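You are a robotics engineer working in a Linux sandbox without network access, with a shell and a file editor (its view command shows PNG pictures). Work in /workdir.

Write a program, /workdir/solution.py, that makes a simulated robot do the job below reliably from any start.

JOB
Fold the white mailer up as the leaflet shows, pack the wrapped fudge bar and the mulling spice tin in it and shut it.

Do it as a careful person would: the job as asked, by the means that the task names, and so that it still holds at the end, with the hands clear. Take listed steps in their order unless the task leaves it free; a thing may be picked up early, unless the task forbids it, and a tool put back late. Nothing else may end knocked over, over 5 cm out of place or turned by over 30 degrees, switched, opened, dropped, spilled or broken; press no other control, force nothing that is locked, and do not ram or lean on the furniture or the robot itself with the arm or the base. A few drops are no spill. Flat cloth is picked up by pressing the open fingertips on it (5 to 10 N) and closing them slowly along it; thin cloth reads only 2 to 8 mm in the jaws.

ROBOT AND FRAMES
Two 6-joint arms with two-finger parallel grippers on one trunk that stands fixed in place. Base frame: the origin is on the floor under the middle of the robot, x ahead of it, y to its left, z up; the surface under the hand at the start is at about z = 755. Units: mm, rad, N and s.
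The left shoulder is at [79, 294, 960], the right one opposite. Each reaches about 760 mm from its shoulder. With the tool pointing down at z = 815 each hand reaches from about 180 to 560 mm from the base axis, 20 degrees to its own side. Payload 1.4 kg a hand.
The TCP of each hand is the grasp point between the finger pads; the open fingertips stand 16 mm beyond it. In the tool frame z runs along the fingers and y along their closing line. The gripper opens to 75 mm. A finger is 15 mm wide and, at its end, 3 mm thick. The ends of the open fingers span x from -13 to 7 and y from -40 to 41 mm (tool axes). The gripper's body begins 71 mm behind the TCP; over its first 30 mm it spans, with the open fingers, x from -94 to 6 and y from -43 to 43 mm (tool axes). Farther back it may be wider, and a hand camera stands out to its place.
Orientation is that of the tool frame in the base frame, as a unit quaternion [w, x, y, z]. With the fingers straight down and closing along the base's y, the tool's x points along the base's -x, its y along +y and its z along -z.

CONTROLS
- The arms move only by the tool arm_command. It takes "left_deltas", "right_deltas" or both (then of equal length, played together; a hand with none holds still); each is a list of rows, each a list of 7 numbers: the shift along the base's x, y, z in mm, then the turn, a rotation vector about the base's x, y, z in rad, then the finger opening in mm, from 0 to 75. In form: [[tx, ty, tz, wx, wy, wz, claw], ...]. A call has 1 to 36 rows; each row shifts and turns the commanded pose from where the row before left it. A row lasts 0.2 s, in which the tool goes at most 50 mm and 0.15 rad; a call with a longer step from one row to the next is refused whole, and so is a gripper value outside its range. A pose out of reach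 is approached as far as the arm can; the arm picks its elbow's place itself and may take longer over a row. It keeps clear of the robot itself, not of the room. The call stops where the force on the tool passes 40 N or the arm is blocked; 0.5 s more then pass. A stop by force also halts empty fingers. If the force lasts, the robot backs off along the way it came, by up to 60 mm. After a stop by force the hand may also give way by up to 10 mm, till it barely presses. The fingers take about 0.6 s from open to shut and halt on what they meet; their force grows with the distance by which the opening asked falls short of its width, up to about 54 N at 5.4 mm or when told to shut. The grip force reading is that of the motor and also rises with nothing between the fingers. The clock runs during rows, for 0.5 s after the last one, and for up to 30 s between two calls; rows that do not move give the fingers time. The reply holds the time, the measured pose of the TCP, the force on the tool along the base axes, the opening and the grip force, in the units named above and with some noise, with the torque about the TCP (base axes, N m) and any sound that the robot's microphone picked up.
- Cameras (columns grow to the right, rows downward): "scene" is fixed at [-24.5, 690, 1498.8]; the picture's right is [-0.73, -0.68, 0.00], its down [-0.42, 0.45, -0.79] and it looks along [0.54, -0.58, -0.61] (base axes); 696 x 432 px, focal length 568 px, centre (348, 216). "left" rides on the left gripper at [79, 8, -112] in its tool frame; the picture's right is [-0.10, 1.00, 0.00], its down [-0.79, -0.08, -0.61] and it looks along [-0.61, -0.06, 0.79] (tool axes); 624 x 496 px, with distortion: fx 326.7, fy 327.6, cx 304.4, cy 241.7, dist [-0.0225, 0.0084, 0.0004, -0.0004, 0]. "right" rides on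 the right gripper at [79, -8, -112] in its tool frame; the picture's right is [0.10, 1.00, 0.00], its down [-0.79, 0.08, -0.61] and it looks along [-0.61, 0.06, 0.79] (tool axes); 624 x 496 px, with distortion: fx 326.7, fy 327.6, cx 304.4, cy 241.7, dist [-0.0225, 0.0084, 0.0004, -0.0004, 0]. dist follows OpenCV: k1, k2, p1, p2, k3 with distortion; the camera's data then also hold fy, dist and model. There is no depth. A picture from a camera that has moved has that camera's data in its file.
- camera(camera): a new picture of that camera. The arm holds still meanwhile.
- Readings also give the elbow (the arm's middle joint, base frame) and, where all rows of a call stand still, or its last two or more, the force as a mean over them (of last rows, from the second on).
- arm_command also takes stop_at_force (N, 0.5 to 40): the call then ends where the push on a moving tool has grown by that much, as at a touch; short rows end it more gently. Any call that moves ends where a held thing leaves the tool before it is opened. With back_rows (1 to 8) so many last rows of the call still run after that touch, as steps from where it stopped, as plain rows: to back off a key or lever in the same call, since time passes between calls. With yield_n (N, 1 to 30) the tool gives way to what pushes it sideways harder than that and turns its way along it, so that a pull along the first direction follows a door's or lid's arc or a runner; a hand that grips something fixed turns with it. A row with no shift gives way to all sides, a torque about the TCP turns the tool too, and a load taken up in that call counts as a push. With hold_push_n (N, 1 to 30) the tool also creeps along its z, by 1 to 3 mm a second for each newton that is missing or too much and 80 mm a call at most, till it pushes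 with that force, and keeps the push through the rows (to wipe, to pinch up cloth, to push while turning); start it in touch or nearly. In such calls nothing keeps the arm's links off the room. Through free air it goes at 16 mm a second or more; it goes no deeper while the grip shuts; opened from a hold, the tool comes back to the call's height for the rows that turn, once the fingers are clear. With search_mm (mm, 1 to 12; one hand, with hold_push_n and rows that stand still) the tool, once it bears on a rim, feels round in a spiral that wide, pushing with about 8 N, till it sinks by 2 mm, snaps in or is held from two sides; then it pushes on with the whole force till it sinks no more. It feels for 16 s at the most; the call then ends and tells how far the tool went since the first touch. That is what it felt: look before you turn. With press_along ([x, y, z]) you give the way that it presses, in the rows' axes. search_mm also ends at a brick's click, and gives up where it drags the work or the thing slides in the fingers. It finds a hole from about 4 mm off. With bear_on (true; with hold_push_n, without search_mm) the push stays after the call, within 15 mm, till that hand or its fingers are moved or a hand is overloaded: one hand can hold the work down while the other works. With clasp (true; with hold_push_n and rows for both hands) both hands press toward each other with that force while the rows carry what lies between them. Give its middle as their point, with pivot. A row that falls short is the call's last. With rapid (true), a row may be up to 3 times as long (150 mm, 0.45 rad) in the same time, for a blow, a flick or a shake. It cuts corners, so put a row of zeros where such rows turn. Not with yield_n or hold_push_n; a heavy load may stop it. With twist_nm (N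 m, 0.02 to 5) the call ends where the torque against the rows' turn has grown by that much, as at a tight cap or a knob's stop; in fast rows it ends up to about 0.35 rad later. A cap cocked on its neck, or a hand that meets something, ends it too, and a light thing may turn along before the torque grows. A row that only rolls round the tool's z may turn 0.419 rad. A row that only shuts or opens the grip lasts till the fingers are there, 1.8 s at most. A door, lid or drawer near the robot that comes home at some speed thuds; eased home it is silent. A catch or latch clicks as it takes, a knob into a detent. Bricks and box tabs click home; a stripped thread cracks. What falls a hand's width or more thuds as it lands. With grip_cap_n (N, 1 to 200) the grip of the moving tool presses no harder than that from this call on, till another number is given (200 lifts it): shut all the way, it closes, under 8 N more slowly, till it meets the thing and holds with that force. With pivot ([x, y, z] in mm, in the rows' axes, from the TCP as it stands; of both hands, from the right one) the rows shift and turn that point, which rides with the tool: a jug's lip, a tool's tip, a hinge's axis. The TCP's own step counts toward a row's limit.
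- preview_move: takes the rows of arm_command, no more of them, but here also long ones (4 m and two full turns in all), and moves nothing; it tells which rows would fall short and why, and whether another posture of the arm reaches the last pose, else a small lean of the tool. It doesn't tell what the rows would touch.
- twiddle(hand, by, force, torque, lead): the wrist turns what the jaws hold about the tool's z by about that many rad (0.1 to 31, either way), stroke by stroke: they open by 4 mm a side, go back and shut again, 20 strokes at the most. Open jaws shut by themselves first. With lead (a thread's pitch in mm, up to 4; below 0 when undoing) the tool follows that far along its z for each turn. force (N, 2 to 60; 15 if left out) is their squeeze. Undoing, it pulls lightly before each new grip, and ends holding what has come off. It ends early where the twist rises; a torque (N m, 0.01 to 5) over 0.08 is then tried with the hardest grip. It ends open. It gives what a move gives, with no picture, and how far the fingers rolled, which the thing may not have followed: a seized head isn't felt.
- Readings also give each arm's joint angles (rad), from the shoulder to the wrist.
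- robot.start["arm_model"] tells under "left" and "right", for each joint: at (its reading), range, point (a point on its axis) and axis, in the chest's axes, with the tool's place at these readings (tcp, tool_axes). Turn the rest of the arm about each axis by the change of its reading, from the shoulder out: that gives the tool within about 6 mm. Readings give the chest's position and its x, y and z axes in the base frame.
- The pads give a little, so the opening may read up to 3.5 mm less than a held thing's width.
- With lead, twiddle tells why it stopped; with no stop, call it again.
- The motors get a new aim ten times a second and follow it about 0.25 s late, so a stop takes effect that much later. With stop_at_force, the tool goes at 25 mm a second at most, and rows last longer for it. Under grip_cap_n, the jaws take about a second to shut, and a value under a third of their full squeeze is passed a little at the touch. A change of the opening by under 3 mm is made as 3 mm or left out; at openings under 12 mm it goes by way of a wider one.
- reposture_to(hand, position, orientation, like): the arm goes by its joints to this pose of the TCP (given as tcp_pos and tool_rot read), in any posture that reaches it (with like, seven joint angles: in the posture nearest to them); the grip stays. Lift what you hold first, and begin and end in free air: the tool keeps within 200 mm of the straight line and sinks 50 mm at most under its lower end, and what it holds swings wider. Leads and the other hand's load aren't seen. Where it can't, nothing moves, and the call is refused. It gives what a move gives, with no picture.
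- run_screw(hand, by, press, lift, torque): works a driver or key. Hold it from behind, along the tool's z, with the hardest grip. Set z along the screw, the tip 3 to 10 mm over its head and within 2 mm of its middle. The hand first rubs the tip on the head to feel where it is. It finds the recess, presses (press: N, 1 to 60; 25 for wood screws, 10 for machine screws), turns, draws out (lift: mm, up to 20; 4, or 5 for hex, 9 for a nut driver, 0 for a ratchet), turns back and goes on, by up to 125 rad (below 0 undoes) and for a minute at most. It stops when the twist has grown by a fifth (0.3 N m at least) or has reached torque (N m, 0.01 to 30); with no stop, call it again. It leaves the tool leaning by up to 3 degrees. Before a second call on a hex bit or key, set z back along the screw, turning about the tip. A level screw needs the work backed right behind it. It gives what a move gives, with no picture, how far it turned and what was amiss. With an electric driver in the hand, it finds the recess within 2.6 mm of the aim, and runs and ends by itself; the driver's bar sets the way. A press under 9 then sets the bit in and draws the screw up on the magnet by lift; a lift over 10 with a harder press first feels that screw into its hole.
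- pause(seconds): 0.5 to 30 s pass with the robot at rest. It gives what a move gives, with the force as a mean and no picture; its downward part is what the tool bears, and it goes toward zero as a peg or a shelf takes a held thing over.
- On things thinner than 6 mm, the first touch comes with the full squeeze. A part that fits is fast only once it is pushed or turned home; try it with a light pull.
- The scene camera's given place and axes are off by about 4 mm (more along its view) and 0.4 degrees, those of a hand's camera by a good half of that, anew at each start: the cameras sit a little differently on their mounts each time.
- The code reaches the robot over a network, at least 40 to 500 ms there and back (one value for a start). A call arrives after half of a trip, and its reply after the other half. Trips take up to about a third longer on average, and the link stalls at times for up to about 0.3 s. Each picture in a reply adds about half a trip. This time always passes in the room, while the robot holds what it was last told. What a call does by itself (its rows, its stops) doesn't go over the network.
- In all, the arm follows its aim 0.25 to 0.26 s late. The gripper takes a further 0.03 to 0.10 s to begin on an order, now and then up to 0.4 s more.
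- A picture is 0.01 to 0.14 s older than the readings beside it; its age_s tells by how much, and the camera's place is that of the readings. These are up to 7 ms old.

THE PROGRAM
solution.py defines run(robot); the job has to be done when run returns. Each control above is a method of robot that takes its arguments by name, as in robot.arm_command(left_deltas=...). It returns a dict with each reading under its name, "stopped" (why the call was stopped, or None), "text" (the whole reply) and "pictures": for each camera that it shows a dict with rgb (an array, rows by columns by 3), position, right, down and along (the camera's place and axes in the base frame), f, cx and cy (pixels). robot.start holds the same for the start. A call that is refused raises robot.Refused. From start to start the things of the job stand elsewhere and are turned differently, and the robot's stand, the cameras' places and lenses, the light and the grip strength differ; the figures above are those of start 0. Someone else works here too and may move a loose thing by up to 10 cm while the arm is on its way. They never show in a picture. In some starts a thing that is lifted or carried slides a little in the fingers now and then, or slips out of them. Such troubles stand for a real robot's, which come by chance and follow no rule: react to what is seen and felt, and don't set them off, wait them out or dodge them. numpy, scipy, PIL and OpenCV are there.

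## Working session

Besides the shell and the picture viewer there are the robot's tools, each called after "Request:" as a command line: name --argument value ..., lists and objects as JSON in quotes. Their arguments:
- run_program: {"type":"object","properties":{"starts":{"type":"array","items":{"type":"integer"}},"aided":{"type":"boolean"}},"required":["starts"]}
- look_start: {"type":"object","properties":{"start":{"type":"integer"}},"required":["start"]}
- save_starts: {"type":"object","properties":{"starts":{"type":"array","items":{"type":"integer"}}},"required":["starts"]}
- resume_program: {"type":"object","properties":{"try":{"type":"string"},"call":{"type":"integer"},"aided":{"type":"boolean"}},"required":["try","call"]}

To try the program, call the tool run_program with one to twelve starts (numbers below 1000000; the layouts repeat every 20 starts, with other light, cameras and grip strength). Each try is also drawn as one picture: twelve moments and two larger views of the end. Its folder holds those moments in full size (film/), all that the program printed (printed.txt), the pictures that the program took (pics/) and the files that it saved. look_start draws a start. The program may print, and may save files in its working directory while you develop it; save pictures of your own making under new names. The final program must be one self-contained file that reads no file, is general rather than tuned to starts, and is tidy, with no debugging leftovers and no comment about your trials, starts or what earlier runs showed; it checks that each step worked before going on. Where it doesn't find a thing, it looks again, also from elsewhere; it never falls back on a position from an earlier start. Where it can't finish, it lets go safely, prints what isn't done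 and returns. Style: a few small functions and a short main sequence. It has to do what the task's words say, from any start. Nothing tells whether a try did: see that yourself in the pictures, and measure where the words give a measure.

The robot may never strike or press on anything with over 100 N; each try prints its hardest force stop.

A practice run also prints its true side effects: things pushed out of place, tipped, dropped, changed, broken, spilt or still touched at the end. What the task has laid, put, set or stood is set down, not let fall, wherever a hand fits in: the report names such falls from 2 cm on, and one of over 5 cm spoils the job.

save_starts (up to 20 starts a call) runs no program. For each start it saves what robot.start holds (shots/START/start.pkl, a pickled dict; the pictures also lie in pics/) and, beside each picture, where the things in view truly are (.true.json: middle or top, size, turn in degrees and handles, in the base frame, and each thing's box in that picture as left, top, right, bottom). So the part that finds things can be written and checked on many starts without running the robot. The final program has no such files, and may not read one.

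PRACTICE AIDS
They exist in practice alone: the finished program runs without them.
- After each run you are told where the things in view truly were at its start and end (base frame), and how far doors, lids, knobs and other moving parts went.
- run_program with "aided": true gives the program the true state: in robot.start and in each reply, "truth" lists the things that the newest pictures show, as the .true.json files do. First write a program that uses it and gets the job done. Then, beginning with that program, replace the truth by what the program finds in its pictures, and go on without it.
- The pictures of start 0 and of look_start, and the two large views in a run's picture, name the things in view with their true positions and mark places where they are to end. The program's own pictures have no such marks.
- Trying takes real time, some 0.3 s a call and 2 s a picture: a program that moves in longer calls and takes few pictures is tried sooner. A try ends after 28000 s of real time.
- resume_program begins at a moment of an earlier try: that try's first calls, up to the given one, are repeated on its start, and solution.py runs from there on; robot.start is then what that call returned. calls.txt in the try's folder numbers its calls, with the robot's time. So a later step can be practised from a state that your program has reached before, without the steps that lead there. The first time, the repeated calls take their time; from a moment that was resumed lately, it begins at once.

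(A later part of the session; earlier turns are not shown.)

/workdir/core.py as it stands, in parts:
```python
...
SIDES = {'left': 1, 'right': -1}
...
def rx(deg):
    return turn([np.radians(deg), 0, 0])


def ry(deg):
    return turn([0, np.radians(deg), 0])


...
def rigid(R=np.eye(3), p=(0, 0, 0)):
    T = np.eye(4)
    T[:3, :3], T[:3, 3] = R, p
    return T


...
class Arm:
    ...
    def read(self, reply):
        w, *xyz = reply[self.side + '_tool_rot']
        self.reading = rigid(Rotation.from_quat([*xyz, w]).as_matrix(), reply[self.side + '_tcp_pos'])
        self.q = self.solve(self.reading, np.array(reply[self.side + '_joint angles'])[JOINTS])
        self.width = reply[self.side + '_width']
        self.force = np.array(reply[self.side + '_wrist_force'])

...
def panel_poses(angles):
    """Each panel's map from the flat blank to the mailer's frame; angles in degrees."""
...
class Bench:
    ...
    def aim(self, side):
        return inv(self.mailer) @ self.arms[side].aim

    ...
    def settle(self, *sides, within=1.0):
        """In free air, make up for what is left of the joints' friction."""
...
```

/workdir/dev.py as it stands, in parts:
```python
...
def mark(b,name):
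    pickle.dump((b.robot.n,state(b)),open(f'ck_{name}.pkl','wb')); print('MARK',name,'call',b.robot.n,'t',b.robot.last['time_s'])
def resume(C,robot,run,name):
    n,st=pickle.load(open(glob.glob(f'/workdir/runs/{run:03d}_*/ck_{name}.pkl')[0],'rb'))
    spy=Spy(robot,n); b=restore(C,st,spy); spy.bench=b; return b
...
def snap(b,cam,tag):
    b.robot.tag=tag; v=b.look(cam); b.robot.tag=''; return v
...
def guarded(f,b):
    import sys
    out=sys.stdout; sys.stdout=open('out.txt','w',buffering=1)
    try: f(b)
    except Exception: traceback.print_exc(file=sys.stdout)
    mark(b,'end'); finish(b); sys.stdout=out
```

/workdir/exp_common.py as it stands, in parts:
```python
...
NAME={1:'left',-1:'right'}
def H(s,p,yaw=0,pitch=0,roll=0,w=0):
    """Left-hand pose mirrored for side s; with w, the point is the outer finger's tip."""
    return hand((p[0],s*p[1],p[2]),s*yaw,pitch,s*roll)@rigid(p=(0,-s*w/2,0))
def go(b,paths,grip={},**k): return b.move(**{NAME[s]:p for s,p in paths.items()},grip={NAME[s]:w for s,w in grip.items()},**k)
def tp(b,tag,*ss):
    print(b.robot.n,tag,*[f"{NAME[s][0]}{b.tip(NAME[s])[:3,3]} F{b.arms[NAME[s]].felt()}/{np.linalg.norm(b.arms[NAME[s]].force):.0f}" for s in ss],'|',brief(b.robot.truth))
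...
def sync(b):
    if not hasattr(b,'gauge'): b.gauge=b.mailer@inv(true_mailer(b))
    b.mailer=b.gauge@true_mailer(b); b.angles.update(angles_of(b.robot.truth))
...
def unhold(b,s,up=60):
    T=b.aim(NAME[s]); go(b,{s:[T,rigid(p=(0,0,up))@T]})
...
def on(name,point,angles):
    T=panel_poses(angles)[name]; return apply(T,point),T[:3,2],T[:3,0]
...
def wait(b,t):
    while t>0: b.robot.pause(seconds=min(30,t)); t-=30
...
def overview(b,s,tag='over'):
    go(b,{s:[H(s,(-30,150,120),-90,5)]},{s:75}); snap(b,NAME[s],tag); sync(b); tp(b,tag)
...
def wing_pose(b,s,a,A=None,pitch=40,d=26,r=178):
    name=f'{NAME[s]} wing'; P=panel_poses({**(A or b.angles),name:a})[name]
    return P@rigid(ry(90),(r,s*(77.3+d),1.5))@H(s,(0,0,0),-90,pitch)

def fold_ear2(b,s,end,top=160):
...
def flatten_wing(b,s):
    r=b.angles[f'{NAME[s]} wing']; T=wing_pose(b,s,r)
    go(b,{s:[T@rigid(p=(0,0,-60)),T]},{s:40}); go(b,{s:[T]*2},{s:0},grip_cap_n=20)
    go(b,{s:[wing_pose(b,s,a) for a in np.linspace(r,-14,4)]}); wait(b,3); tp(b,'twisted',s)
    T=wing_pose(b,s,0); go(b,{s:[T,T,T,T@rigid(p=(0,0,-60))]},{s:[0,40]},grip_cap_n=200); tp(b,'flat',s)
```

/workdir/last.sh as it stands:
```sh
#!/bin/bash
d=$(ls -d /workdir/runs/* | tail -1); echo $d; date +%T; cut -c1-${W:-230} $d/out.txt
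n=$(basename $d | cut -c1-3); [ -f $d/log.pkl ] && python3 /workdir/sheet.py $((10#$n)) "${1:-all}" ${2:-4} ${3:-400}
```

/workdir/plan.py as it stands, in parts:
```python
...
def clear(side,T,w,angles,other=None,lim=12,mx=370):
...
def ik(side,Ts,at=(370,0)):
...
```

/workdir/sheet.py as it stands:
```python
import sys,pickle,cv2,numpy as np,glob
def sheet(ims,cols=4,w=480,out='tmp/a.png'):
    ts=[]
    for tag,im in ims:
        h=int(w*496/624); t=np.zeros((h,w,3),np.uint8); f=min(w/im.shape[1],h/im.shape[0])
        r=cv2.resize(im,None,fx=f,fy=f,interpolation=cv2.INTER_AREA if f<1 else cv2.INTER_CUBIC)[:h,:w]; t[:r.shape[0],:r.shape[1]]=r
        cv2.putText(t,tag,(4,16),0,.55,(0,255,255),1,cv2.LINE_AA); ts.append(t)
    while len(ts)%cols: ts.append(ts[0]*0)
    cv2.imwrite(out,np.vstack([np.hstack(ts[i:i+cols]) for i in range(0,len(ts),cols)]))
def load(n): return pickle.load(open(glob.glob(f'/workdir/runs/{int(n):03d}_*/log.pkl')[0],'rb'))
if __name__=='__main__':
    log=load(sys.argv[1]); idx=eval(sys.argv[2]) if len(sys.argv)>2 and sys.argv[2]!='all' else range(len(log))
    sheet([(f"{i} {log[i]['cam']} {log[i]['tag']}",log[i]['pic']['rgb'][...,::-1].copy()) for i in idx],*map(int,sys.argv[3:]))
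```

View /workdir/runs/039_start1/film.png

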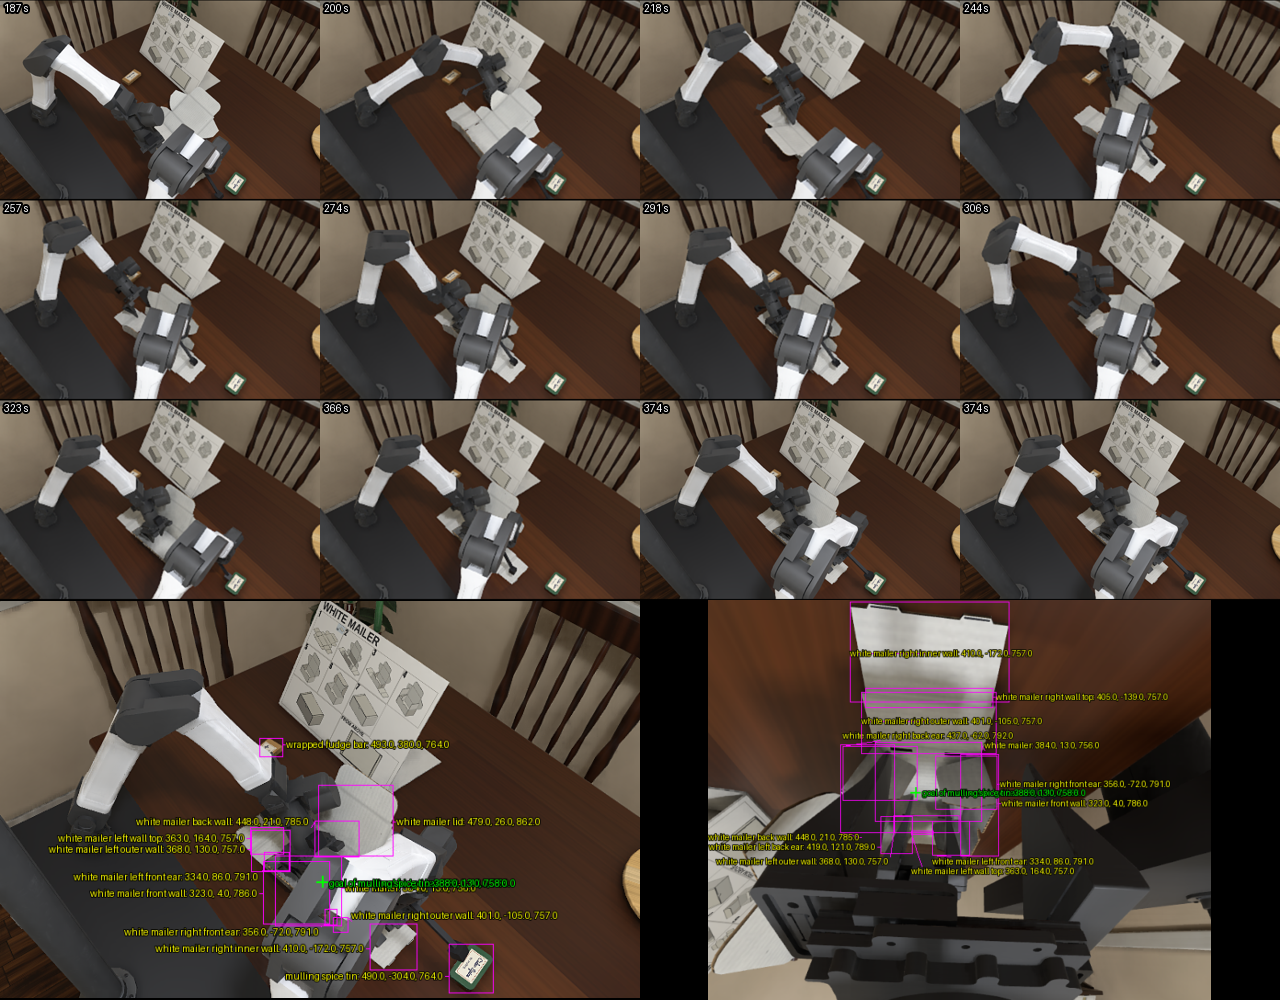

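```bash
cd /workdir && cat >> exp_common.py <<'EOF'
def ear2(b,s,end,a,rest=0,gap=0,A=None):
    e={'front':-1,'back':1}[end]; name=f'{NAME[s]} {end} ear'; d=34
    p,n,u=on(name,(e*(54+24),s*(85.3+d),-gap),{**(A or b.angles),name:a})
    w=np.interp(a,[0,60],[46,15]); roll=18 if e>0 else -5
    off=np.interp(a,[0,60,110,160],[9 if e>0 else 5,0,0,-2.5])*e,s*np.interp(a,[0,60,120,160],[0,5,5,1]),0
    T=rigid(H(s,(0,0,0),-90,43,roll)[:3,:3],p+off)@rigid(p=(0,-s*e*w/2,0))
    return T,n*np.clip(1.4*(a-rest),0,25+.25*a)/d,w
def base_pose(s,y=22): return H(s,(0,y,3),-90,35)
def hold_base(b,s,force=20,w=75):
    T=base_pose(s); go(b,{s:[b.aim(NAME[s])]*3+[rigid(p=(0,s*40,90))@T,rigid(p=(0,0,8))@T]},{s:20})
    go(b,{s:[rigid(p=(0,0,8))@T]*3+[T,(T,(0,0,-force))]},{s:w},step=5)
def leave_base(b,s):
    T=base_pose(s); go(b,{s:[T]+[rigid(p=(0,0,6))@T]*4+[rigid(p=(0,s*40,90))@T,H(s,(-30,190,120),-90,22)]},{s:[b.arms[NAME[s]].grip,20]})
def nudge_back(b,s):
    def P(a,gap=0): return wing_pose(b,s,0,{**b.angles,'back':a,'lid':0},43,-8,180)@rigid(p=(0,-s*(22+gap*-1),0))
    r=b.angles['back']; T=P(r,14)
    go(b,{s:[T@rigid(p=(0,0,-90)),T]},{s:44}); go(b,{s:[P(r),(P(101),(-1,0,0))]},step=10); wait(b,3); tp(b,'nudged',s)
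    T=P(86,14); go(b,{s:[T,T@rigid(p=(0,0,-90))]},step=15); tp(b,'left it',s)
def front_grip(s,a,y=45): return panel_poses({'front':a})['front']@rigid(ry(-90),(-54-38,s*y,1.5))@H(s,(0,0,0),-90,35)
def hold_front(b,s,force=8):
    T=front_grip(s,b.angles['front']); go(b,{s:[T@rigid(p=(0,0,-70)),T]},{s:34}); go(b,{s:[T]*2},{s:0},grip_cap_n=200)
    T=front_grip(s,92); go(b,{s:[T,(T,(0,0,-force))]}); tp(b,'front held',s)
def tilt(s,a): return rigid(p=(0,s*88,0))@rigid(rx(-s*a))@rigid(p=(0,-s*88,0))
def side_pt(s,u,x=0):
    """u: total turn of the inner wall, 0..270"""
    outer=min(90,u*np.interp(u,[0,120],[.8,.75])); rest=u-outer
    A={f'{NAME[s]} outer':outer,f'{NAME[s]} top':rest/2,f'{NAME[s]} inner':rest/2}
    r=np.interp(u,[0,60,120,180,270],[48,48,45,42,40])
    p,n,_=on(f'{NAME[s]} inner',(x,s*(155.6+r),-np.interp(u,[0,180,240],[2.5,2,0])),A); p[2]=max(p[2],6)
    w=float(np.interp(u,[140,175,200,235,270],[0,58,58,44,12]))
    T=H(s,(0,0,0),0,np.interp(u,[10,70],[0,30]),np.interp(u,[20,100,180],[-52,-38,0]))
    return rigid(T[:3,:3],p)@rigid(p=(0,s*w/2,0)),n*np.interp(u,[0,30,120,200,270],[0,.8,1.5,2.5,0]),w,A
EOF
cat > tmp/t.py <<'EOF'
import sys; sys.path.insert(0,'/workdir')
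from exp_common import *
from plan import *
class B: pass
A={'front':81,'back':80,'left wing':3,'lid':-3}
O=('right',base_pose(-1),75)
print('holder',clear(*O,A),ik('right',[O[1]],(385,0)))
for end in('back','front'):
    for a,g in((-10,8),(-10,0),(30,0),(60,0),(90,0),(120,0),(155,0)):
        T,f,w=ear2(None,1,end,a,-10,g,A=A); B={**A,f'left {end} ear':a}
        print(end,a,T[:3,3],w,clear('left',T,w,B,O),ik('left',[T],(385,0)))
    A['left back ear']=94
A={'front':90,'back':85,**{f'{h} {e} ear':100 for h in SIDES for e in('front','back')}}
O=('right',front_grip(-1,92),3); print(O[1][:3,3],O[1][:3,2],clear(*O,A),ik('right',[O[1]],(385,0)))
for u in(0,20,40,60,90,120,150,180,210,240,270):
    T,f,w,S=side_pt(1,u); print(u,T[:3,3],w,clear('left',T,w,{**A,**S},O),ik('left',[T],(385,0)))
EOF
python3 tmp/t.py | cut -c1-200
```

```text
holder fin+1/front:0 fin-1/back:1 fin-1/lid:0 fin-1/right wing:6 ['q[ 33  36 110  13  61 -51]']
back -10 [ 60.3 117.1  15.4] 46.0 tip+1/left back ear:0 fin+1/left wing:-7 ['q[ 16  30 125  -5  54 -71]']
back -10 [ 52.6 118.5  16.7] 46.0 tip+1/left back ear:-4 fin+1/left wing:1 ['q[ 16  28 127  -6  54 -71]']
back 30 [ 32.7 118.   23.1] 30.5 tip+1/left back ear:-4 ['q[ 17  24 132  -7  54 -70]']
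back 60 [ 22.8 108.6  27.8] 15.0 tip+1/left back ear:-3 ['q[ 19  23 134  -9  55 -67]']
back 90 [17.6 91.8 28.7] 15.0 tip-1/left back ear:-1 body/other body:54 ['q[ 23  22 134 -11  57 -64]']
back 120 [20.8 74.6 28.1] 15.0 tip+1/left back ear:1 body/other body:41 ['q[ 25  24 132 -11  59 -62]']
back 155 [33.3 56.6 25.5] 15.0 tip+1/back:11 tip+1/left back ear:2 body/left wing:9 body/other body:26 ['q[ 27  27 127 -11  60 -60]']
front -10 [-54.9 117.1  20.8] 46.0 fin-1/left front ear:5 ['q[ 19  22 131  15  48 -65]']
front -10 [-47.1 118.5  22. ] 46.0 tip-1/left front ear:-3 ['q[ 18  23 129  17  48 -66]']
front 30 [-29.6 118.   26.3] 30.5 tip-1/left front ear:-3 ['q[ 17  25 124  20  48 -67]']
front 60 [-21.9 108.6  29. ] 15.0 tip-1/left front ear:-3 ['q[ 18  26 121  21  48 -65]']
front 90 [-16.7  91.8  29.9] 15.0 tip+1/left front ear:-1 body/other body:59 ['q[ 21  28 119  20  49 -62]']
front 120 [-20.   74.6  29.3] 15.0 tip-1/left front ear:1 body/other body:47 ['q[ 23  28 119  17  49 -59]']
front 155 [-32.5  56.6  27. ] 15.0 fin-1/front:12 tip-1/left front ear:2 body/other body:33 ['q[ 27  27 121  13  50 -54]']
[-52.7 -45.   39.5] [-0.   0.6 -0.8] tip+1/front:-2 ['q[ 35  22 122  16  61 -49]']
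0 [  0.  203.6   6. ] 0.0  ['q[ -7  49 102  37  39 -11]']
20 [  0.  199.4  32.8] 0.0 tip-1/left inner:-3 ['q[ -7  41 110  30  38  -5]']
40 [  0.  184.8  64.8] 0.0 tip-1/left inner:-2 ['q[ -4  25 125  12  42  10]']
60 [  0.  161.4  90.4] 0.0 tip-1/left inner:1 ['q[  2  12 137  -4  51  25]']
90 [  0.  115.5 111. ] 0.0 tip-1/left inner:1 ['q[ 14   5 139  -7  65  35]']
120 [  0.   67.4 109.4] 0.0 tip+1/left inner:1 body/other body:55 ['q[ 28   8 130   3  82  38]']
150 [ 0.  57.4 90.8] 16.571428571428573 tip-1/left inner:1 body/other body:43 ['q[ 36  14 121  13  97  37]']
180 [ 0.  70.9 70.5] 58.0 tip+1/left outer:10 tip+1/left top:11 tip-1/left inner:1 fin-1/other body:21 ['q[ 40  21 114  21 109  36]']
210 [ 0.  72.9 47.2] 54.0 fin+1/left outer:10 fin+1/left top:11 tip-1/left inner:1 fin-1/other body:26 ['q[ 39  24 117  16 108  35]']
240 [ 0.  80.4 29.7] 39.42857142857143 fin+1/left outer:10 fin+1/left top:11 tip-1/left inner:-0 fin-1/other fin-1:40 ['q[ 38  25 119  11 108  34]']
270 [ 0.  86.6 22.6] 12.0 fin-1/left front ear:-4 tip-1/left back ear:-1 fin+1/left outer:3 fin-1/left top:-0 tip-1/left inner:0 fin-1/other body:48 ['q[ 38  26 121   9 108  34]']
```

```bash
cd /workdir && sed -i 's/roll=18 if e>0 else -5/roll=np.interp(a,[10,60],[24,18]) if e>0 else -5/; s/w=np.interp(a,\[0,60\],\[46,15\])/w=np.interp(a,[0,60],[42,15])/; s/name=f.{NAME\[s\]} {end} ear.; d=34/name=f"{NAME[s]} {end} ear"; d=np.interp(a,[0,40],[38,34])/; s/(e\*(54+24),s\*(85.3+d),-gap)/(e*(54+26),s*(85.3+d),-gap)/' exp_common.py && cat >> exp_common.py <<'EOF'
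def roll_side(b,s):
    h=NAME[s]; o=NAME[-s]; G=front_grip(-s,92)
    go(b,{s:[H(s,(0,255,70),0,0,-52),H(s,(0,245,10),0,0,-52)]},{s:0}); b.settle(h)
    go(b,{-s:[G,tilt(-s,-9)@G]},step=6); tp(b,'tilted',-s)
    go(b,{s:[H(s,(0,203,8),0,0,-52),side_pt(s,15)[0]]},step=10); go(b,{-s:[G,(G,(0,0,-8))]},step=6); tp(b,'under',s,-s)
    last=15
    for u in(60,120,150,180,210,240,270):
        P=[side_pt(s,x) for x in np.linspace(last,u,5)[1:]]; last=u
        go(b,{s:[p[:2] for p in P]},{s:[p[2] for p in P]},step=8); tp(b,f'{u} {b.aim(h)[:3,3]}',s)
        if u in(120,180,240,270): snap(b,h,f'u{u}')
    T=b.aim(h); go(b,{s:[T]*3},{s:0},grip_cap_n=25); tp(b,f'squeezed {b.arms[h].width}',s); snap(b,h,'sq')
    go(b,{s:[T]*3+[rigid(p=(0,0,80))@T]},{s:35},grip_cap_n=200); tp(b,'off',s)
EOF
python3 tmp/t.py | sed -n 2,5p | cut -c1-200
cat > solution.py <<'EOF'
import sys; sys.path.insert(0,'/workdir')
from exp_common import *
def main(b):
    unhold(b,-1,90); sync(b); b.angles.update(front=88,back=85,lid=-3)
    flatten_wing(b,1)
    for s in(1,-1):
        hold_base(b,-s); tp(b,'held',-s)
        overview(b,s); go(b,{s:[H(s,(0,200,90),-90,35)]},{s:40})
        for end in('back','front'): fold_ear2(b,s,end,156)
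        overview(b,s); go(b,{s:[H(s,(-30,190,120),-90,22)]},{s:20})
        if s<0: go(b,{1:[(b.aim('left'),(0,0,-10))]*3},{1:20}); nudge_back(b,-1); go(b,{s:[H(s,(-30,190,120),-90,22)]},{s:20})
        leave_base(b,-s)
    overview(b,1); mark(b,'ears')
    hold_front(b,-1); overview(b,1); mark(b,'gripped')
    roll_side(b,1); overview(b,1)
def run(robot): guarded(main,resume(C,robot,38,'walls'))
EOF
```

```text
back -10 [ 64.  121.1  15.8] 42.0 tip+1/left back ear:-1 fin+1/left wing:1 ['q[ 16  29 130 -14  55 -72]']
back -10 [ 56.3 122.5  17.2] 42.0 tip+1/left back ear:-4 fin+1/left wing:8 ['q[ 16  28 132 -15  55 -72]']
back 30 [ 33.8 118.9  24.7] 28.5 tip+1/left back ear:-3 ['q[ 18  24 135 -13  55 -70]']
back 60 [ 23.1 108.6  29.8] 15.0 tip-1/left back ear:-3 ['q[ 19  22 134  -8  55 -67]']
```

Request:
resume_program --try "038_start1" --call 111 --aided true

```text
start 1: the program ran to its end; ended at 255 s after 10 calls; force stops 0; side effects: gift box flap is still touched; picture: runs/040_start1/film.png
truly, at the start (base frame, mm): white mailer middle [325.0, 80.0, 756.0], turned -90.0 degrees; wrapped fudge bar middle [493.0, 380.0, 764.0], turned 13.0 degrees; white mailer inside top [329.0, 80.0, 758.0], turned -90.0 degrees; mulling spice tin middle [490.0, -304.0, 764.0], turned -168.0 degrees; white mailer left inner wall middle [325.0, 266.0, 756.0], turned to 0.0 degrees (shut 90.0, open 0.0); white mailer left wall top middle [325.0, 233.0, 756.0], turned to 0.0 degrees (shut 90.0, open 0.0); white mailer right inner wall middle [325.0, -106.0, 756.0], turned to 0.0 degrees (shut 90.0, open 0.0); white mailer left front ear middle [242.0, 189.0, 756.0], turned to -0.0 degrees (shut 90.0, open 0.0); white mailer left outer wall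 middle [325.0, 199.0, 756.0], turned to -0.0 degrees (shut 90.0, open 0.0); white mailer right wall top middle [325.0, -73.0, 756.0], turned to 0.0 degrees (shut 90.0, open 0.0); white mailer left back ear middle [408.0, 189.0, 756.0], turned to 0.0 degrees (shut 90.0, open 0.0); white mailer right outer wall middle [325.0, -39.0, 756.0], turned to -0.0 degrees (shut 90.0, open 0.0)
truly, at the end (base frame, mm): white mailer middle [304.0, 115.0, 757.0], turned -130.0 degrees; wrapped fudge bar middle [493.0, 380.0, 764.0], turned 13.0 degrees; white mailer inside top [307.0, 113.0, 758.0], turned -130.0 degrees; mulling spice tin middle [490.0, -304.0, 764.0], turned -168.0 degrees; white mailer left lid wing middle [401.0, 161.0, 871.0], turned to 22.4 degrees (shut 90.0, open 0.0); white mailer lid middle [345.0, 81.0, 870.0], turned to -3.5 degrees (shut 90.0, open 0.0); white mailer tuck flap middle [348.0, 79.0, 949.0], turned to -0.9 degrees (shut 90.0, open 0.0); white mailer right back ear middle [278.0, -4.0, 786.0], turned to -8.8 degrees (shut 90.0, open 0.0); white mailer back wall middle [345.0, 81.0, 787.0], turned to 91.5 degrees (shut 90.0, open 0.0); white mailer left back ear middle [417.0, 162.0, 786.0], turned to -8.8 degrees (shut 90.0, open 0.0); white mailer right lid wing middle [281.0, 5.0, 870.0], turned to 1.4 degrees (shut 90.0, open 0.0); white mailer front wall middle [261.0, 151.0, 787.0], turned to 87.0 degrees (shut 90.0, open 0.0); white mailer left front ear middle [327.0, 237.0, 785.0], turned to -11.8 degrees (shut 90.0, open 0.0); white mailer left outer wall middle [380.0, 207.0, 757.0], turned to 0.0 degrees (shut 90.0, open 0.0); white mailer right outer wall middle [228.0, 24.0, 757.0], turned to 0.1 degrees (shut 90.0, open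 0.0); white mailer left wall top middle [402.0, 233.0, 757.0], turned to 0.3 degrees (shut 90.0, open 0.0)
truly, parts that move: white mailer left inner wall turns from 90 (shut) to 0 (open) degrees: 0 at the start, -0.1 to 0.1 on the way, 0.1 at the end; white mailer left wall top turns from 90 (shut) to 0 (open) degrees: 0 at the start, 0 to 0.3 on the way, 0.3 at the end; white mailer right inner wall turns from 90 (shut) to 0 (open) degrees: 0 at the start, 0 to 0.4 on the way, 0.3 at the end; white mailer left front ear turns from 90 (shut) to 0 (open) degrees: -0 at the start, -11.8 to -0 on the way, -11.8 at the end; white mailer left outer wall turns from 90 (shut) to 0 (open) degrees: -0 at the start, -0 to 2.9 on the way, 0 at the end; white mailer right wall top turns from 90 (shut) to 0 (open) degrees: 0 at the start, -0.4 to 0 on the way, -0.3 at the end; white mailer left back ear turns from 90 (shut) to 0 (open) degrees: 0 at the start, -8.8 to 0 on the way, -8.8 at the end; white mailer right outer wall turns from 90 (shut) to 0 (open) degrees: -0 at the start, -0 to 0.3 on the way, 0.1 at the end
```

```bash
cd /workdir && ./last.sh all 5 360
```

```text
/workdir/runs/040_start1
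21:20:02
116 twisted l[ 73.3 104.1 122.6] F[ 0.1 -0.4  0.3]/4 | M353,29,6 y-23 t3 back=85 flap=-1 front=86 LBE=-9 LFE=-12 LO=3 LW=12 lid=-3 RBE=-9
117 flat l[ 74.9 141.9 167.9] F[0.2 0.  0.7]/2 | M357,28,0 y-21 t0 back=85 flap=-1 front=88 LBE=-9 LFE=-12 LW=21 lid=-2 RBE=-9
119 held r[ -3.2 -28.3  -1.3] F[ -0.1   0.7 -19.5]/21 | M339,132,0 y-43 t0 back=85 flap=-1 front=87 LBE=-9 LFE=-12 LW=21 lid=-4 RBE=-9 RW=2
121 over | M304,115,1 y-40 t0 back=92 flap=-1 front=87 LBE=-9 LFE=-12 LW=22 lid=-4 RBE=-9 RW=1
Traceback (most recent call last):
  File "/workdir/dev.py", line 59, in guarded
    try: f(b)
         ~^^^
  File "solution.py", line 8, in main
    overview(b,s); go(b,{s:[H(s,(0,200,90),-90,35)]},{s:40})
                   ~~^^^^^^^^^^^^^^^^^^^^^^^^^^^^^^^^^^^^^^^
  File "/workdir/exp_common.py", line 28, in go
    def go(b,paths,grip={},**k): return b.move(**{NAME[s]:p for s,p in paths.items()},grip={NAME[s]:w for s,w in grip.items()},**k)
                                        ~~~~~~^^^^^^^^^^^^^^^^^^^^^^^^^^^^^^^^^^^^^^^^^^^^^^^^^^^^^^^^^^^^^^^^^^^^^^^^^^^^^^^^^^^^^
  File "/workdir/core.py", line 425, in move
    rows[side] += [arm.row(blend(A, B, f), a + f * (b - a), width) for f in np.arange(1, n + 1) / n]
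                   ~~~~~~~^^^^^^^^^^^^^^^^^^^^^^^^^^^^^^^^^^^^^^^^
  File "/workdir/core.py", line 148, in row
    self.wanted = self.joints_for(pose, self.wanted)
                  ~~~~~~~~~~~~~~~^^^^^^^^^^^^^^^^^^^
  File "/workdir/core.py", line 143, in joints_for
    return self.solve(rigid(p=-self.shift) @ pose @ rigid(p=-TIP), q + self.offsets) - self.offsets
           ~~~~~~~~~~^^^^^^^^^^^^^^^^^^^^^^^^^^^^^^^^^^^^^^^^^^^^^^^^^^^^^^^^^^^^^^^
  File "/workdir/core.py", line 133, in solve
    raise Stuck(f'the {self.side} hand cannot reach {goal[:3, 3].round()}')
core.Stuck: the left hand cannot reach [430. 278. 865.]
MARK end call 121 t 254.4
```

View /workdir/tmp/a.png

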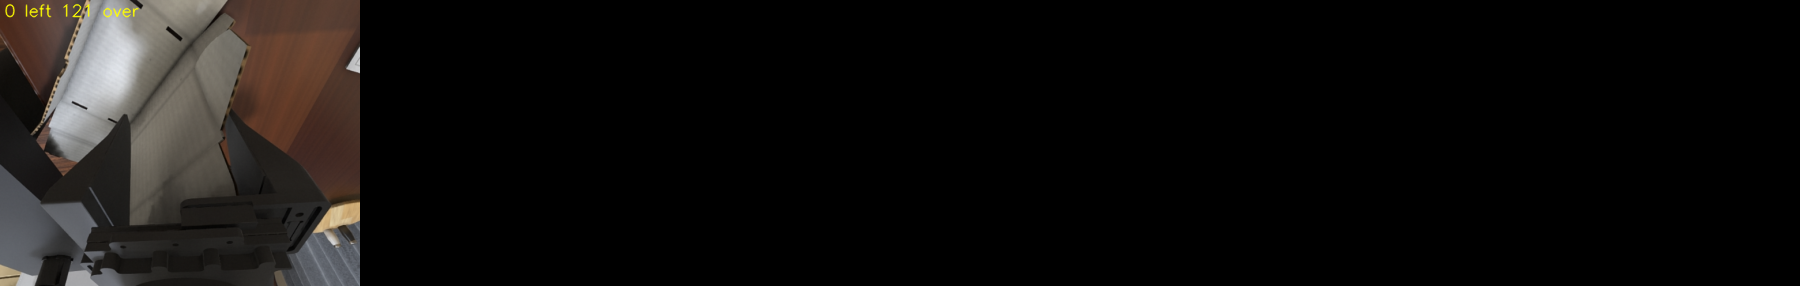

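```bash
cd /workdir && python3 - <<'EOF'
s=open('solution.py').read()
s=s.replace("    flatten_wing(b,1)\n","").replace("tp(b,'held',-s)\n","tp(b,'held',-s)\n        if s>0: sync(b); flatten_wing(b,1)\n")
open('solution.py','w').write(s)
EOF
```

```text
(no output)
```

Request:
resume_program --try "038_start1" --call 111 --aided true

```text
start 1: the program ran to its end; ended at 374 s after 63 calls; force stops 0; side effects: none; picture: runs/041_start1/film.png
truly, at the start (base frame, mm): white mailer middle [325.0, 80.0, 756.0], turned -90.0 degrees; wrapped fudge bar middle [493.0, 380.0, 764.0], turned 13.0 degrees; white mailer inside top [329.0, 80.0, 758.0], turned -90.0 degrees; mulling spice tin middle [490.0, -304.0, 764.0], turned -168.0 degrees; white mailer left inner wall middle [325.0, 266.0, 756.0], turned to 0.0 degrees (shut 90.0, open 0.0); white mailer left wall top middle [325.0, 233.0, 756.0], turned to 0.0 degrees (shut 90.0, open 0.0); white mailer right inner wall middle [325.0, -106.0, 756.0], turned to 0.0 degrees (shut 90.0, open 0.0); white mailer left front ear middle [242.0, 189.0, 756.0], turned to -0.0 degrees (shut 90.0, open 0.0); white mailer left outer wall middle [325.0, 199.0, 756.0], turned to -0.0 degrees (shut 90.0, open 0.0); white mailer right wall top middle [325.0, -73.0, 756.0], turned to 0.0 degrees (shut 90.0, open 0.0); white mailer left back ear middle [408.0, 189.0, 756.0], turned to 0.0 degrees (shut 90.0, open 0.0); white mailer right outer wall middle [325.0, -39.0, 756.0], turned to -0.0 degrees (shut 90.0, open 0.0)
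truly, at the end (base frame, mm): white mailer middle [417.0, -17.0, 756.0], turned -43.0 degrees; wrapped fudge bar middle [493.0, 380.0, 764.0], turned 13.0 degrees; white mailer inside top [420.0, -14.0, 758.0], turned -43.0 degrees; mulling spice tin middle [490.0, -304.0, 764.0], turned -168.0 degrees; white mailer left outer wall middle [330.0, 64.0, 757.0], turned to 0.0 degrees (shut 90.0, open 0.0); white mailer left back ear middle [381.0, 103.0, 784.0], turned to 1.6 degrees (shut 90.0, open 0.0); white mailer left front ear middle [294.0, 11.0, 784.0], turned to -9.3 degrees (shut 90.0, open 0.0); white mailer back wall middle [461.0, 29.0, 786.0], turned to 71.9 degrees (shut 90.0, open 0.0); white mailer left wall top middle [306.0, 87.0, 757.0], turned to 0.0 degrees (shut 90.0, open 0.0); white mailer front wall middle [376.0, -61.0, 786.0], turned to 78.1 degrees (shut 90.0, open 0.0); white mailer right front ear middle [451.0, -139.0, 784.0], turned to -12.0 degrees (shut 90.0, open 0.0); white mailer left inner wall middle [282.0, 110.0, 757.0], turned to -0.1 degrees (shut 90.0, open 0.0); white mailer left lid wing middle [407.0, 117.0, 864.0], turned to -2.8 degrees (shut 90.0, open 0.0); white mailer lid middle [479.0, 48.0, 864.0], turned to -0.7 degrees (shut 90.0, open 0.0); white mailer right outer wall middle [504.0, -99.0, 757.0], turned to 0.0 degrees (shut 90.0, open 0.0); white mailer right wall top middle [528.0, -122.0, 757.0], turned to 0.2 degrees (shut 90.0, open 0.0)
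truly, parts that move: white mailer left inner wall turns from 90 (shut) to 0 (open) degrees: 0 at the start, -0.1 to 0 on the way, -0.1 at the end; white mailer left wall top turns from 90 (shut) to 0 (open) degrees: 0 at the start, 0 to 0.1 on the way, 0 at the end; white mailer right inner wall turns from 90 (shut) to 0 (open) degrees: 0 at the start, 0 to 0.4 on the way, 0.2 at the end; white mailer left front ear turns from 90 (shut) to 0 (open) degrees: -0 at the start, -11.8 to -0 on the way, -9.3 at the end; white mailer left outer wall turns from 90 (shut) to 0 (open) degrees: -0 at the start, -0 to 0.5 on the way, 0 at the end; white mailer right wall top turns from 90 (shut) to 0 (open) degrees: 0 at the start, -0.4 to 0.3 on the way, 0.2 at the end; white mailer left back ear turns from 90 (shut) to 0 (open) degrees: 0 at the start, -15 to 30.5 on the way, 1.6 at the end; white mailer right outer wall turns from 90 (shut) to 0 (open) degrees: -0 at the start, -0 to 0.4 on the way, 0 at the end
```

```bash
cd /workdir && ./last.sh all 5 360
```

```text
/workdir/runs/041_start1
21:25:17
114 held r[ -3.1 -25.7   0.9] F[  0.    0.6 -20.2]/22 | M383,5,0 y3 t0 back=78 front=82 LBE=-9 LFE=-12 LW=23 lid=-4 RBE=-9 RFE=-12
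118 twisted l[106.5 102.3 112. ] F[-2.5  0.4  1.9]/6 | M384,5,0 y3 t0 back=59 flap=-1 front=82 LBE=-9 LW=-13 lid=16 RBE=-9 RFE=-12
119 flat l[ 97.9 142.4 167.5] F[-0.5 -0.  -0.6]/7 | M384,5,0 y3 t0 back=73 flap=-1 front=82 LBE=-9 LW=-3 lid=2 RBE=-9 RFE=-12
121 over | M384,5,0 y3 t0 back=73 front=82 LFE=-12 LW=-3 lid=2 RBE=-9 RFE=-12
126 at l[ 67.8 121.   13.8] F[-0.  -0.1 -0.2]/3 | M384,5,0 y3 t0 back=74 front=82 LBE=-7 LFE=-12 LW=-3 RBE=-9 RFE=-12
127 45 [ 31.9 114.2  29.5] l[ 43.  121.7  29. ] F[-3.2 -0.5  2.3]/8 | M382,5,0 y4 t0 back=79 front=82 LBE=30 LFE=-12 LW=-3 lid=-1 RBE=-9 RFE=-12
128 95 [22.2 88.8 34.2] l[ 43.2 123.3  29. ] F[-0.7 -7.3 -1.8]/13 | M381,5,0 y5 t0 back=80 front=81 LBE=20 LFE=-12 LW=-3 lid=-3 RBE=-9 RFE=-12
130 top [37.8 56.2 28.5] l[ 70.8 115.8  27.1] F[  3.2 -13.2  -8. ]/19 | M383,1,0 y4 t0 back=79 front=81 LBE=-15 LW=-12 lid=-1 RBE=-9 RFE=-12
  STOP 133 stopped in row 3 (left hand): the held thing left the tool; the commanded pose is now the measured one
133 off l[ 21.6 163.3  58.2] F[0. 0. 0.]/1 | M372,-1,0 y15 t0 back=81 front=78 LBE=2 LW=-3 lid=-2 RBE=-9 RFE=-12
136 at l[-59.1 120.4  22.7] F[-0.3  0.1  0.3]/2 | M372,-1,0 y15 t0 back=81 front=78 LBE=2 LFE=-12 LW=-3 lid=-2 RBE=-9 RFE=-12
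137 45 [-25.3 114.2  29.5] l[-16.2 110.2  33.1] F[-0.4  0.1  0.3]/3 | M372,-1,0 y15 t0 back=81 front=78 LBE=2 LFE=-12 LW=-3 lid=-2 RBE=-9 RFE=-12
138 95 [-16.5  88.8  31.4] l[-14.5  81.8  34.9] F[-0.2  0.3  0.2]/3 | M372,-1,0 y14 t0 back=80 front=78 LBE=2 LFE=-12 LW=-3 lid=-2 RBE=-9 RFE=-12
140 top [-32.8  56.2  28.7] l[-46.9  55.5  26.2] F[-0.1  0.5  0.6]/3 | M372,-1,0 y14 t0 back=80 front=78 LBE=2 LFE=-12 LW=-3 lid=-2 RBE=-9 RFE=-12
143 off l[-17.  163.4  56.3] F[-0.1  0.4  0.5]/4 | M372,-1,0 y14 t0 back=80 front=78 LBE=2 LFE=-12 LW=-3 lid=-2 RBE=-9 RFE=-12
145 over | M372,-1,0 y14 t0 back=80 front=78 LBE=2 LFE=-12 LW=-3 lid=-2 RBE=-9 RFE=-12
149 held l[-1.4 27.3 -1.3] F[ -0.3  -0.  -19.1]/18 | M388,10,0 y24 t0 back=75 front=74 LBE=2 LFE=-12 LW=-3 lid=-1 RBE=-9 RFE=-12
151 over | M388,10,0 y24 t0 back=75 front=74 LBE=2 LFE=-12 LW=-3 lid=-1 RBE=-9 RFE=-12
  TEXT 152 right hand out of reach, approached as f f reach, approached as far as the arm can: row 6 (row 6: joint 4 at its end (1 is at the shoulder); short by 8.0 mm and 0.035 rad)
154 at r[  65.4 -121.1   13.9] F[-0.3 -0.1  0.2]/3 | M388,11,0 y24 t0 back=75 front=74 LBE=2 LFE=-12 RBE=-9 RFE=-12
155 45 [  30.4 -114.2   28.8] r[  33.3 -118.1   27.2] F[-1.9  0.2  1.1]/4 | M388,11,0 y24 t0 back=87 front=74 LBE=2 LFE=-12 lid=-1 RBE=35 RFE=-12
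156 95 [ 20.6 -88.8  33. ] r[  32.5 -120.2   28.5] F[-3.   4.8  0.3]/9 | M386,9,0 y23 t0 back=88 front=74 LBE=2 LFE=-12 lid=-4 RBE=29 RFE=-12
  STOP 157 stopped in row 7 (right hand): the held thing left the tool; the commanded pose is now the measured one
158 top [ 64.9 -99.1  33.8] r[ 64.9 -99.1  33.8] F[0. 0. 0.]/2 | M387,18,0 y26 t0 back=87 front=72 LBE=2 LFE=-12 lid=-2 RBE=6 RFE=-12 RW=-5
  STOP 160 stopped in row 1 (right hand): the held thing left the tool; the commanded pose is now the measured one
161 off r[  56.  -161.2   55.3] F[ 1.3 -0.6 -0.2]/5 | M404,-19,0 y21 t0 back=80 front=72 LBE=2 LFE=-9 RBE=5 RFE=-12 RW=-1
165 at r[ -62.  -119.8   21.8] F[ 0.   0.3 -0.8]/1 | M404,-18,0 y23 t0 back=77 front=74 LBE=2 LFE=-9 RBE=5 RFE=-11
166 45 [ -29.3 -114.2   31.8] r[ -24.1 -112.1   34.4] F[-0.1  0.3 -0.2]/3 | M406,1,0 y40 t0 back=76 front=78 LBE=2 LFE=-9 lid=-1 RBE=5 RFE=-9
167 95 [-20.8 -88.8  35. ] r[-23.3 -86.9  37.9] F[-0.3  1.3 -1.1]/3 | M396,7,1 y45 t0 back=71 front=88 LBE=2 LFE=-9 lid=-1 RBE=5 RFE=-12
169 top [-36.6 -56.2  30. ] r[-45.5 -53.9  30.5] F[-0.6  0.2 -1. ]/4 | M388,17,0 y42 t0 back=72 front=82 LBE=2 LFE=-9 LW=-3 lid=-1 RBE=5 RFE=-12
172 off r[ -20.2 -163.4   62.6] F[-0.2  0.  -0.5]/6 | M417,-17,0 y47 t0 back=72 front=78 LBE=2 LFE=-9 LW=-3 RFE=-12
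174 over | M417,-17,0 y47 t0 back=72 front=78 LBE=2 LFE=-9 LW=-3 lid=-1 RFE=-12
Traceback (most recent call last):
  File "/workdir/dev.py", line 59, in guarded
    try: f(b)
         ~^^^
  File "solution.py", line 10, in main
    overview(b,s); go(b,{s:[H(s,(-30,190,120),-90,22)]},{s:20})
                   ~~^^^^^^^^^^^^^^^^^^^^^^^^^^^^^^^^^^^^^^^^^^
  File "/workdir/exp_common.py", line 28, in go
    def go(b,paths,grip={},**k): return b.move(**{NAME[s]:p for s,p in paths.items()},grip={NAME[s]:w for s,w in grip.items()},**k)
                                        ~~~~~~^^^^^^^^^^^^^^^^^^^^^^^^^^^^^^^^^^^^^^^^^^^^^^^^^^^^^^^^^^^^^^^^^^^^^^^^^^^^^^^^^^^^^
  File "/workdir/core.py", line 425, in move
    rows[side] += [arm.row(blend(A, B, f), a + f * (b - a), width) for f in np.arange(1, n + 1) / n]
                   ~~~~~~~^^^^^^^^^^^^^^^^^^^^^^^^^^^^^^^^^^^^^^^^
  File "/workdir/core.py", line 148, in row
    self.wanted = self.joints_for(pose, self.wanted)
                  ~~~~~~~~~~~~~~~^^^^^^^^^^^^^^^^^^^
  File "/workdir/core.py", line 143, in joints_for
    return self.solve(rigid(p=-self.shift) @ pose @ rigid(p=-TIP), q + self.offsets) - self.offsets
           ~~~~~~~~~~^^^^^^^^^^^^^^^^^^^^^^^^^^^^^^^^^^^^^^^^^^^^^^^^^^^^^^^^^^^^^^^
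  File "/workdir/core.py", line 133, in solve
    raise Stuck(f'the {self.side} hand cannot reach {goal[:3, 3].round()}')
core.Stuck: the right hand cannot reach [ 541. -155.  891.]
MARK end call 174 t 373.6
```

View /workdir/tmp/a.png

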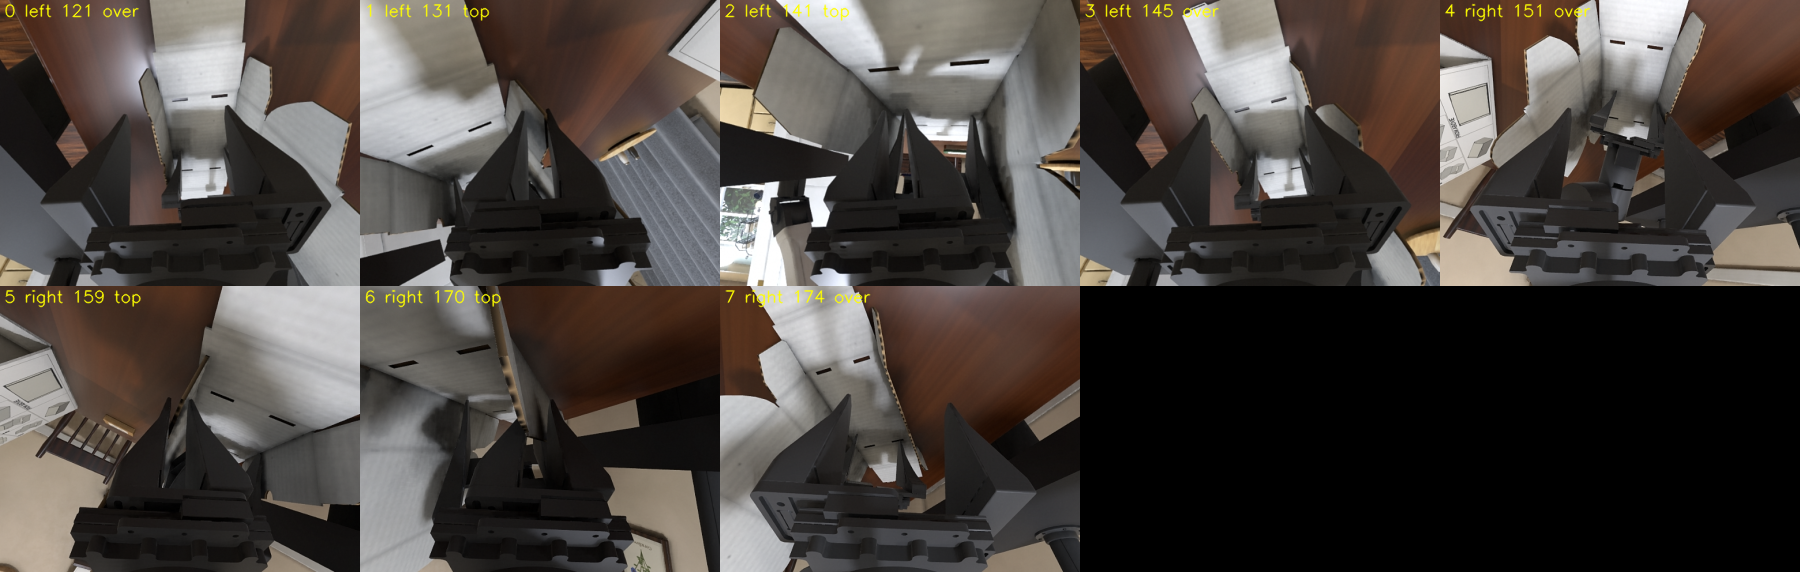

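```bash
cd /workdir && cat >> exp_common.py <<'EOF'
def ear2(b,s,end,a,rest=0,gap=0,A=None):
    e={'front':-1,'back':1}[end]; name=f'{NAME[s]} {end} ear'; d=np.interp(a,[0,45],[43,34])
    p,n,u=on(name,(e*(54+26),s*(85.3+d),-gap),{**(A or b.angles),name:a})
    roll=np.interp(a,[10,60],[24,18]) if e>0 else -5
    off=np.interp(a,[0,60,110,160],[14 if e>0 else 8,2,0,-2.5])*e,s*np.interp(a,[0,60,120,160],[0,5,5,1]),0
    return rigid(H(s,(0,0,0),-90,np.interp(a,[0,60],[46,43]),roll)[:3,:3],p+off),n*np.clip(1.4*(a-rest),0,25+.25*a)/d,0
def flatten_wing(b,s):
    r=b.angles[f'{NAME[s]} wing']; T=wing_pose(b,s,r,r=172)
    go(b,{s:[T@rigid(p=(0,0,-60)),T]},{s:40}); go(b,{s:[T]*2},{s:0},grip_cap_n=20)
    A={**b.angles,'back':88,'lid':0}
    go(b,{s:[wing_pose(b,s,-14,A,r=172)]},step=8); wait(b,3); tp(b,f'twisted {b.aim(NAME[s])[:3,3]}',s)
    T=wing_pose(b,s,0,A,r=172); go(b,{s:[T,T,T,T@rigid(p=(0,0,-60))]},{s:[0,40]},grip_cap_n=200); tp(b,'flat',s)
EOF
cat > tmp/t.py <<'EOF'
import sys; sys.path.insert(0,'/workdir')
from exp_common import *
from plan import *
print(np.degrees(ARMS['left'].limits).T)
A={'front':81,'back':78,'left wing':0,'lid':-3}
O=('right',base_pose(-1),75)
for end in('back','front'):
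    for a,g in((-10,8),(-10,0),(30,0),(60,0),(90,0),(120,0),(155,0)):
        T,f,w=ear2(None,1,end,a,-10,g,A=A); B={**A,f'left {end} ear':a}
        print(end,a,T[:3,3],w,clear('left',T,w,B,O),ik('left',[T],(385,0)))
    A['left back ear']=94
for a,B in((23,A),(-14,A),(-14,{'back':88})): print(ik('left',[wing_pose(None,1,a,B,r=172)],(385,0)))
EOF
python3 tmp/t.py | cut -c1-200; sed -i 's/go(b,{s:\[H(s,(0,200,90),-90,35)\]},{s:40})/go(b,{s:[H(s,(0,200,90),-90,35)]},{s:0})/' solution.py
```

```text
[[-148.  -88.    2.  -88.    2. -118.]
 [ 173.  118.  175.   88.  178.  118.]]
back -10 [ 89.9 126.   23.4] 0 tip-1/left back ear:0 fin+1/left wing:4 ['q[ 13  32 123 -10  50 -75]']
back -10 [ 82.2 127.4  25.1] 0 tip-1/left back ear:-4 body/left wing:11 ['q[ 13  30 126 -10  50 -75]']
back 30 [ 50.6 120.6  30.5] 0 tip-1/left back ear:-3 ['q[ 16  25 131 -10  53 -72]']
back 60 [ 33.3 108.6  32.9] 0 tip-1/left back ear:-3 ['q[ 19  23 131  -6  55 -68]']
back 90 [26.9 91.8 34. ] 0 tip-1/left back ear:-1 body/other body:56 ['q[ 22  23 131  -8  57 -65]']
back 120 [29.4 74.6 33.2] 0 tip-1/left back ear:2 body/other body:43 ['q[ 25  24 130  -9  58 -62]']
back 155 [41.8 56.6 30.2] 0 tip-1/back:9 tip+1/left back ear:2 body/left wing:8 body/other body:26 ['q[ 26  28 125  -9  59 -61]']
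front -10 [-82.7 126.   24.5] 0 tip+1/left front ear:5 ['q[ 17  17 139  12  45 -66]']
front -10 [-74.9 127.4  25.8] 0 tip+1/left front ear:-2 ['q[ 16  18 137  13  45 -67]']
front 30 [-46.1 120.6  29.9] 0 tip+1/left front ear:-3 ['q[ 17  22 129  18  46 -67]']
front 60 [-31.7 108.6  31.7] 0 tip+1/left front ear:-3 ['q[ 19  24 124  20  48 -65]']
front 90 [-25.3  91.8  32.5] 0 tip+1/left front ear:-1 body/other body:60 ['q[ 21  26 121  19  49 -61]']
front 120 [-27.7  74.6  31.9] 0 tip+1/left front ear:0 body/other body:47 ['q[ 24  26 121  16  50 -58]']
front 155 [-40.3  56.6  29.6] 0 fin-1/front:12 tip+1/left front ear:1 body/other body:33 ['q[ 28  26 123  12  51 -53]']
['q[ 17  34  84  47  56 -40]']
['q[ 14  65  33  97  46 -90] LIMIT J4 -9']
['q[ 16  38  76  65  49 -87]']
```

Request:
resume_program --try "038_start1" --call 111 --aided true

```text
start 1: the program ran to its end; ended at 376 s after 62 calls; force stops 0; side effects: gift box is still touched; picture: runs/042_start1/film.png
truly, at the start (base frame, mm): white mailer middle [325.0, 80.0, 756.0], turned -90.0 degrees; wrapped fudge bar middle [493.0, 380.0, 764.0], turned 13.0 degrees; white mailer inside top [329.0, 80.0, 758.0], turned -90.0 degrees; mulling spice tin middle [490.0, -304.0, 764.0], turned -168.0 degrees; white mailer left inner wall middle [325.0, 266.0, 756.0], turned to 0.0 degrees (shut 90.0, open 0.0); white mailer left wall top middle [325.0, 233.0, 756.0], turned to 0.0 degrees (shut 90.0, open 0.0); white mailer right inner wall middle [325.0, -106.0, 756.0], turned to 0.0 degrees (shut 90.0, open 0.0); white mailer left front ear middle [242.0, 189.0, 756.0], turned to -0.0 degrees (shut 90.0, open 0.0); white mailer left outer wall middle [325.0, 199.0, 756.0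], turned to -0.0 degrees (shut 90.0, open 0.0); white mailer right wall top middle [325.0, -73.0, 756.0], turned to 0.0 degrees (shut 90.0, open 0.0); white mailer left back ear middle [408.0, 189.0, 756.0], turned to 0.0 degrees (shut 90.0, open 0.0); white mailer right outer wall middle [325.0, -39.0, 756.0], turned to -0.0 degrees (shut 90.0, open 0.0)
truly, at the end (base frame, mm): white mailer middle [382.0, 6.0, 756.0], turned -86.0 degrees; wrapped fudge bar middle [493.0, 380.0, 764.0], turned 13.0 degrees; white mailer inside top [386.0, 7.0, 758.0], turned -86.0 degrees; mulling spice tin middle [490.0, -304.0, 764.0], turned -168.0 degrees; white mailer left front ear middle [336.0, 85.0, 791.0], turned to 97.4 degrees (shut 90.0, open 0.0); white mailer back wall middle [449.0, 11.0, 784.0], turned to 65.6 degrees (shut 90.0, open 0.0); white mailer front wall middle [319.0, 2.0, 785.0], turned to 71.9 degrees (shut 90.0, open 0.0); white mailer left back ear middle [421.0, 94.0, 793.0], turned to 91.8 degrees (shut 90.0, open 0.0); white mailer left outer wall middle [374.0, 125.0, 757.0], turned to 0.3 degrees (shut 90.0, open 0.0); white mailer right front ear middle [348.0, -78.0, 792.0], turned to 97.2 degrees (shut 90.0, open 0.0); white mailer right back ear middle [433.0, -73.0, 793.0], turned to 94.1 degrees (shut 90.0, open 0.0); white mailer left wall top middle [371.0, 159.0, 757.0], turned to 0.0 degrees (shut 90.0, open 0.0); white mailer lid middle [483.0, 14.0, 860.0], turned to 0.5 degrees (shut 90.0, open 0.0); white mailer right inner wall middle [395.0, -179.0, 757.0], turned to 0.3 degrees (shut 90.0, open 0.0); white mailer right wall top middle [393.0, -146.0, 757.0], turned to -0.3 degrees (shut 90.0, open 0.0); white mailer right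 outer wall middle [391.0, -112.0, 757.0], turned to 0.1 degrees (shut 90.0, open 0.0)
truly, parts that move: white mailer left inner wall turns from 90 (shut) to 0 (open) degrees: 0 at the start, -0.1 to 0 on the way, -0.1 at the end; white mailer left wall top turns from 90 (shut) to 0 (open) degrees: 0 at the start, 0 to 0.1 on the way, 0 at the end; white mailer right inner wall turns from 90 (shut) to 0 (open) degrees: 0 at the start, 0 to 0.4 on the way, 0.3 at the end; white mailer left front ear turns from 90 (shut) to 0 (open) degrees: -0 at the start, -11.8 to 163.6 on the way, 97.4 at the end; white mailer left outer wall turns from 90 (shut) to 0 (open) degrees: -0 at the start, -0 to 0.3 on the way, 0.3 at the end; white mailer right wall top turns from 90 (shut) to 0 (open) degrees: 0 at the start, -0.4 to 0 on the way, -0.3 at the end; white mailer left back ear turns from 90 (shut) to 0 (open) degrees: 0 at the start, -8.8 to 154.5 on the way, 91.8 at the end; white mailer right outer wall turns from 90 (shut) to 0 (open) degrees: -0 at the start, -0 to 0.1 on the way, 0.1 at the end
```

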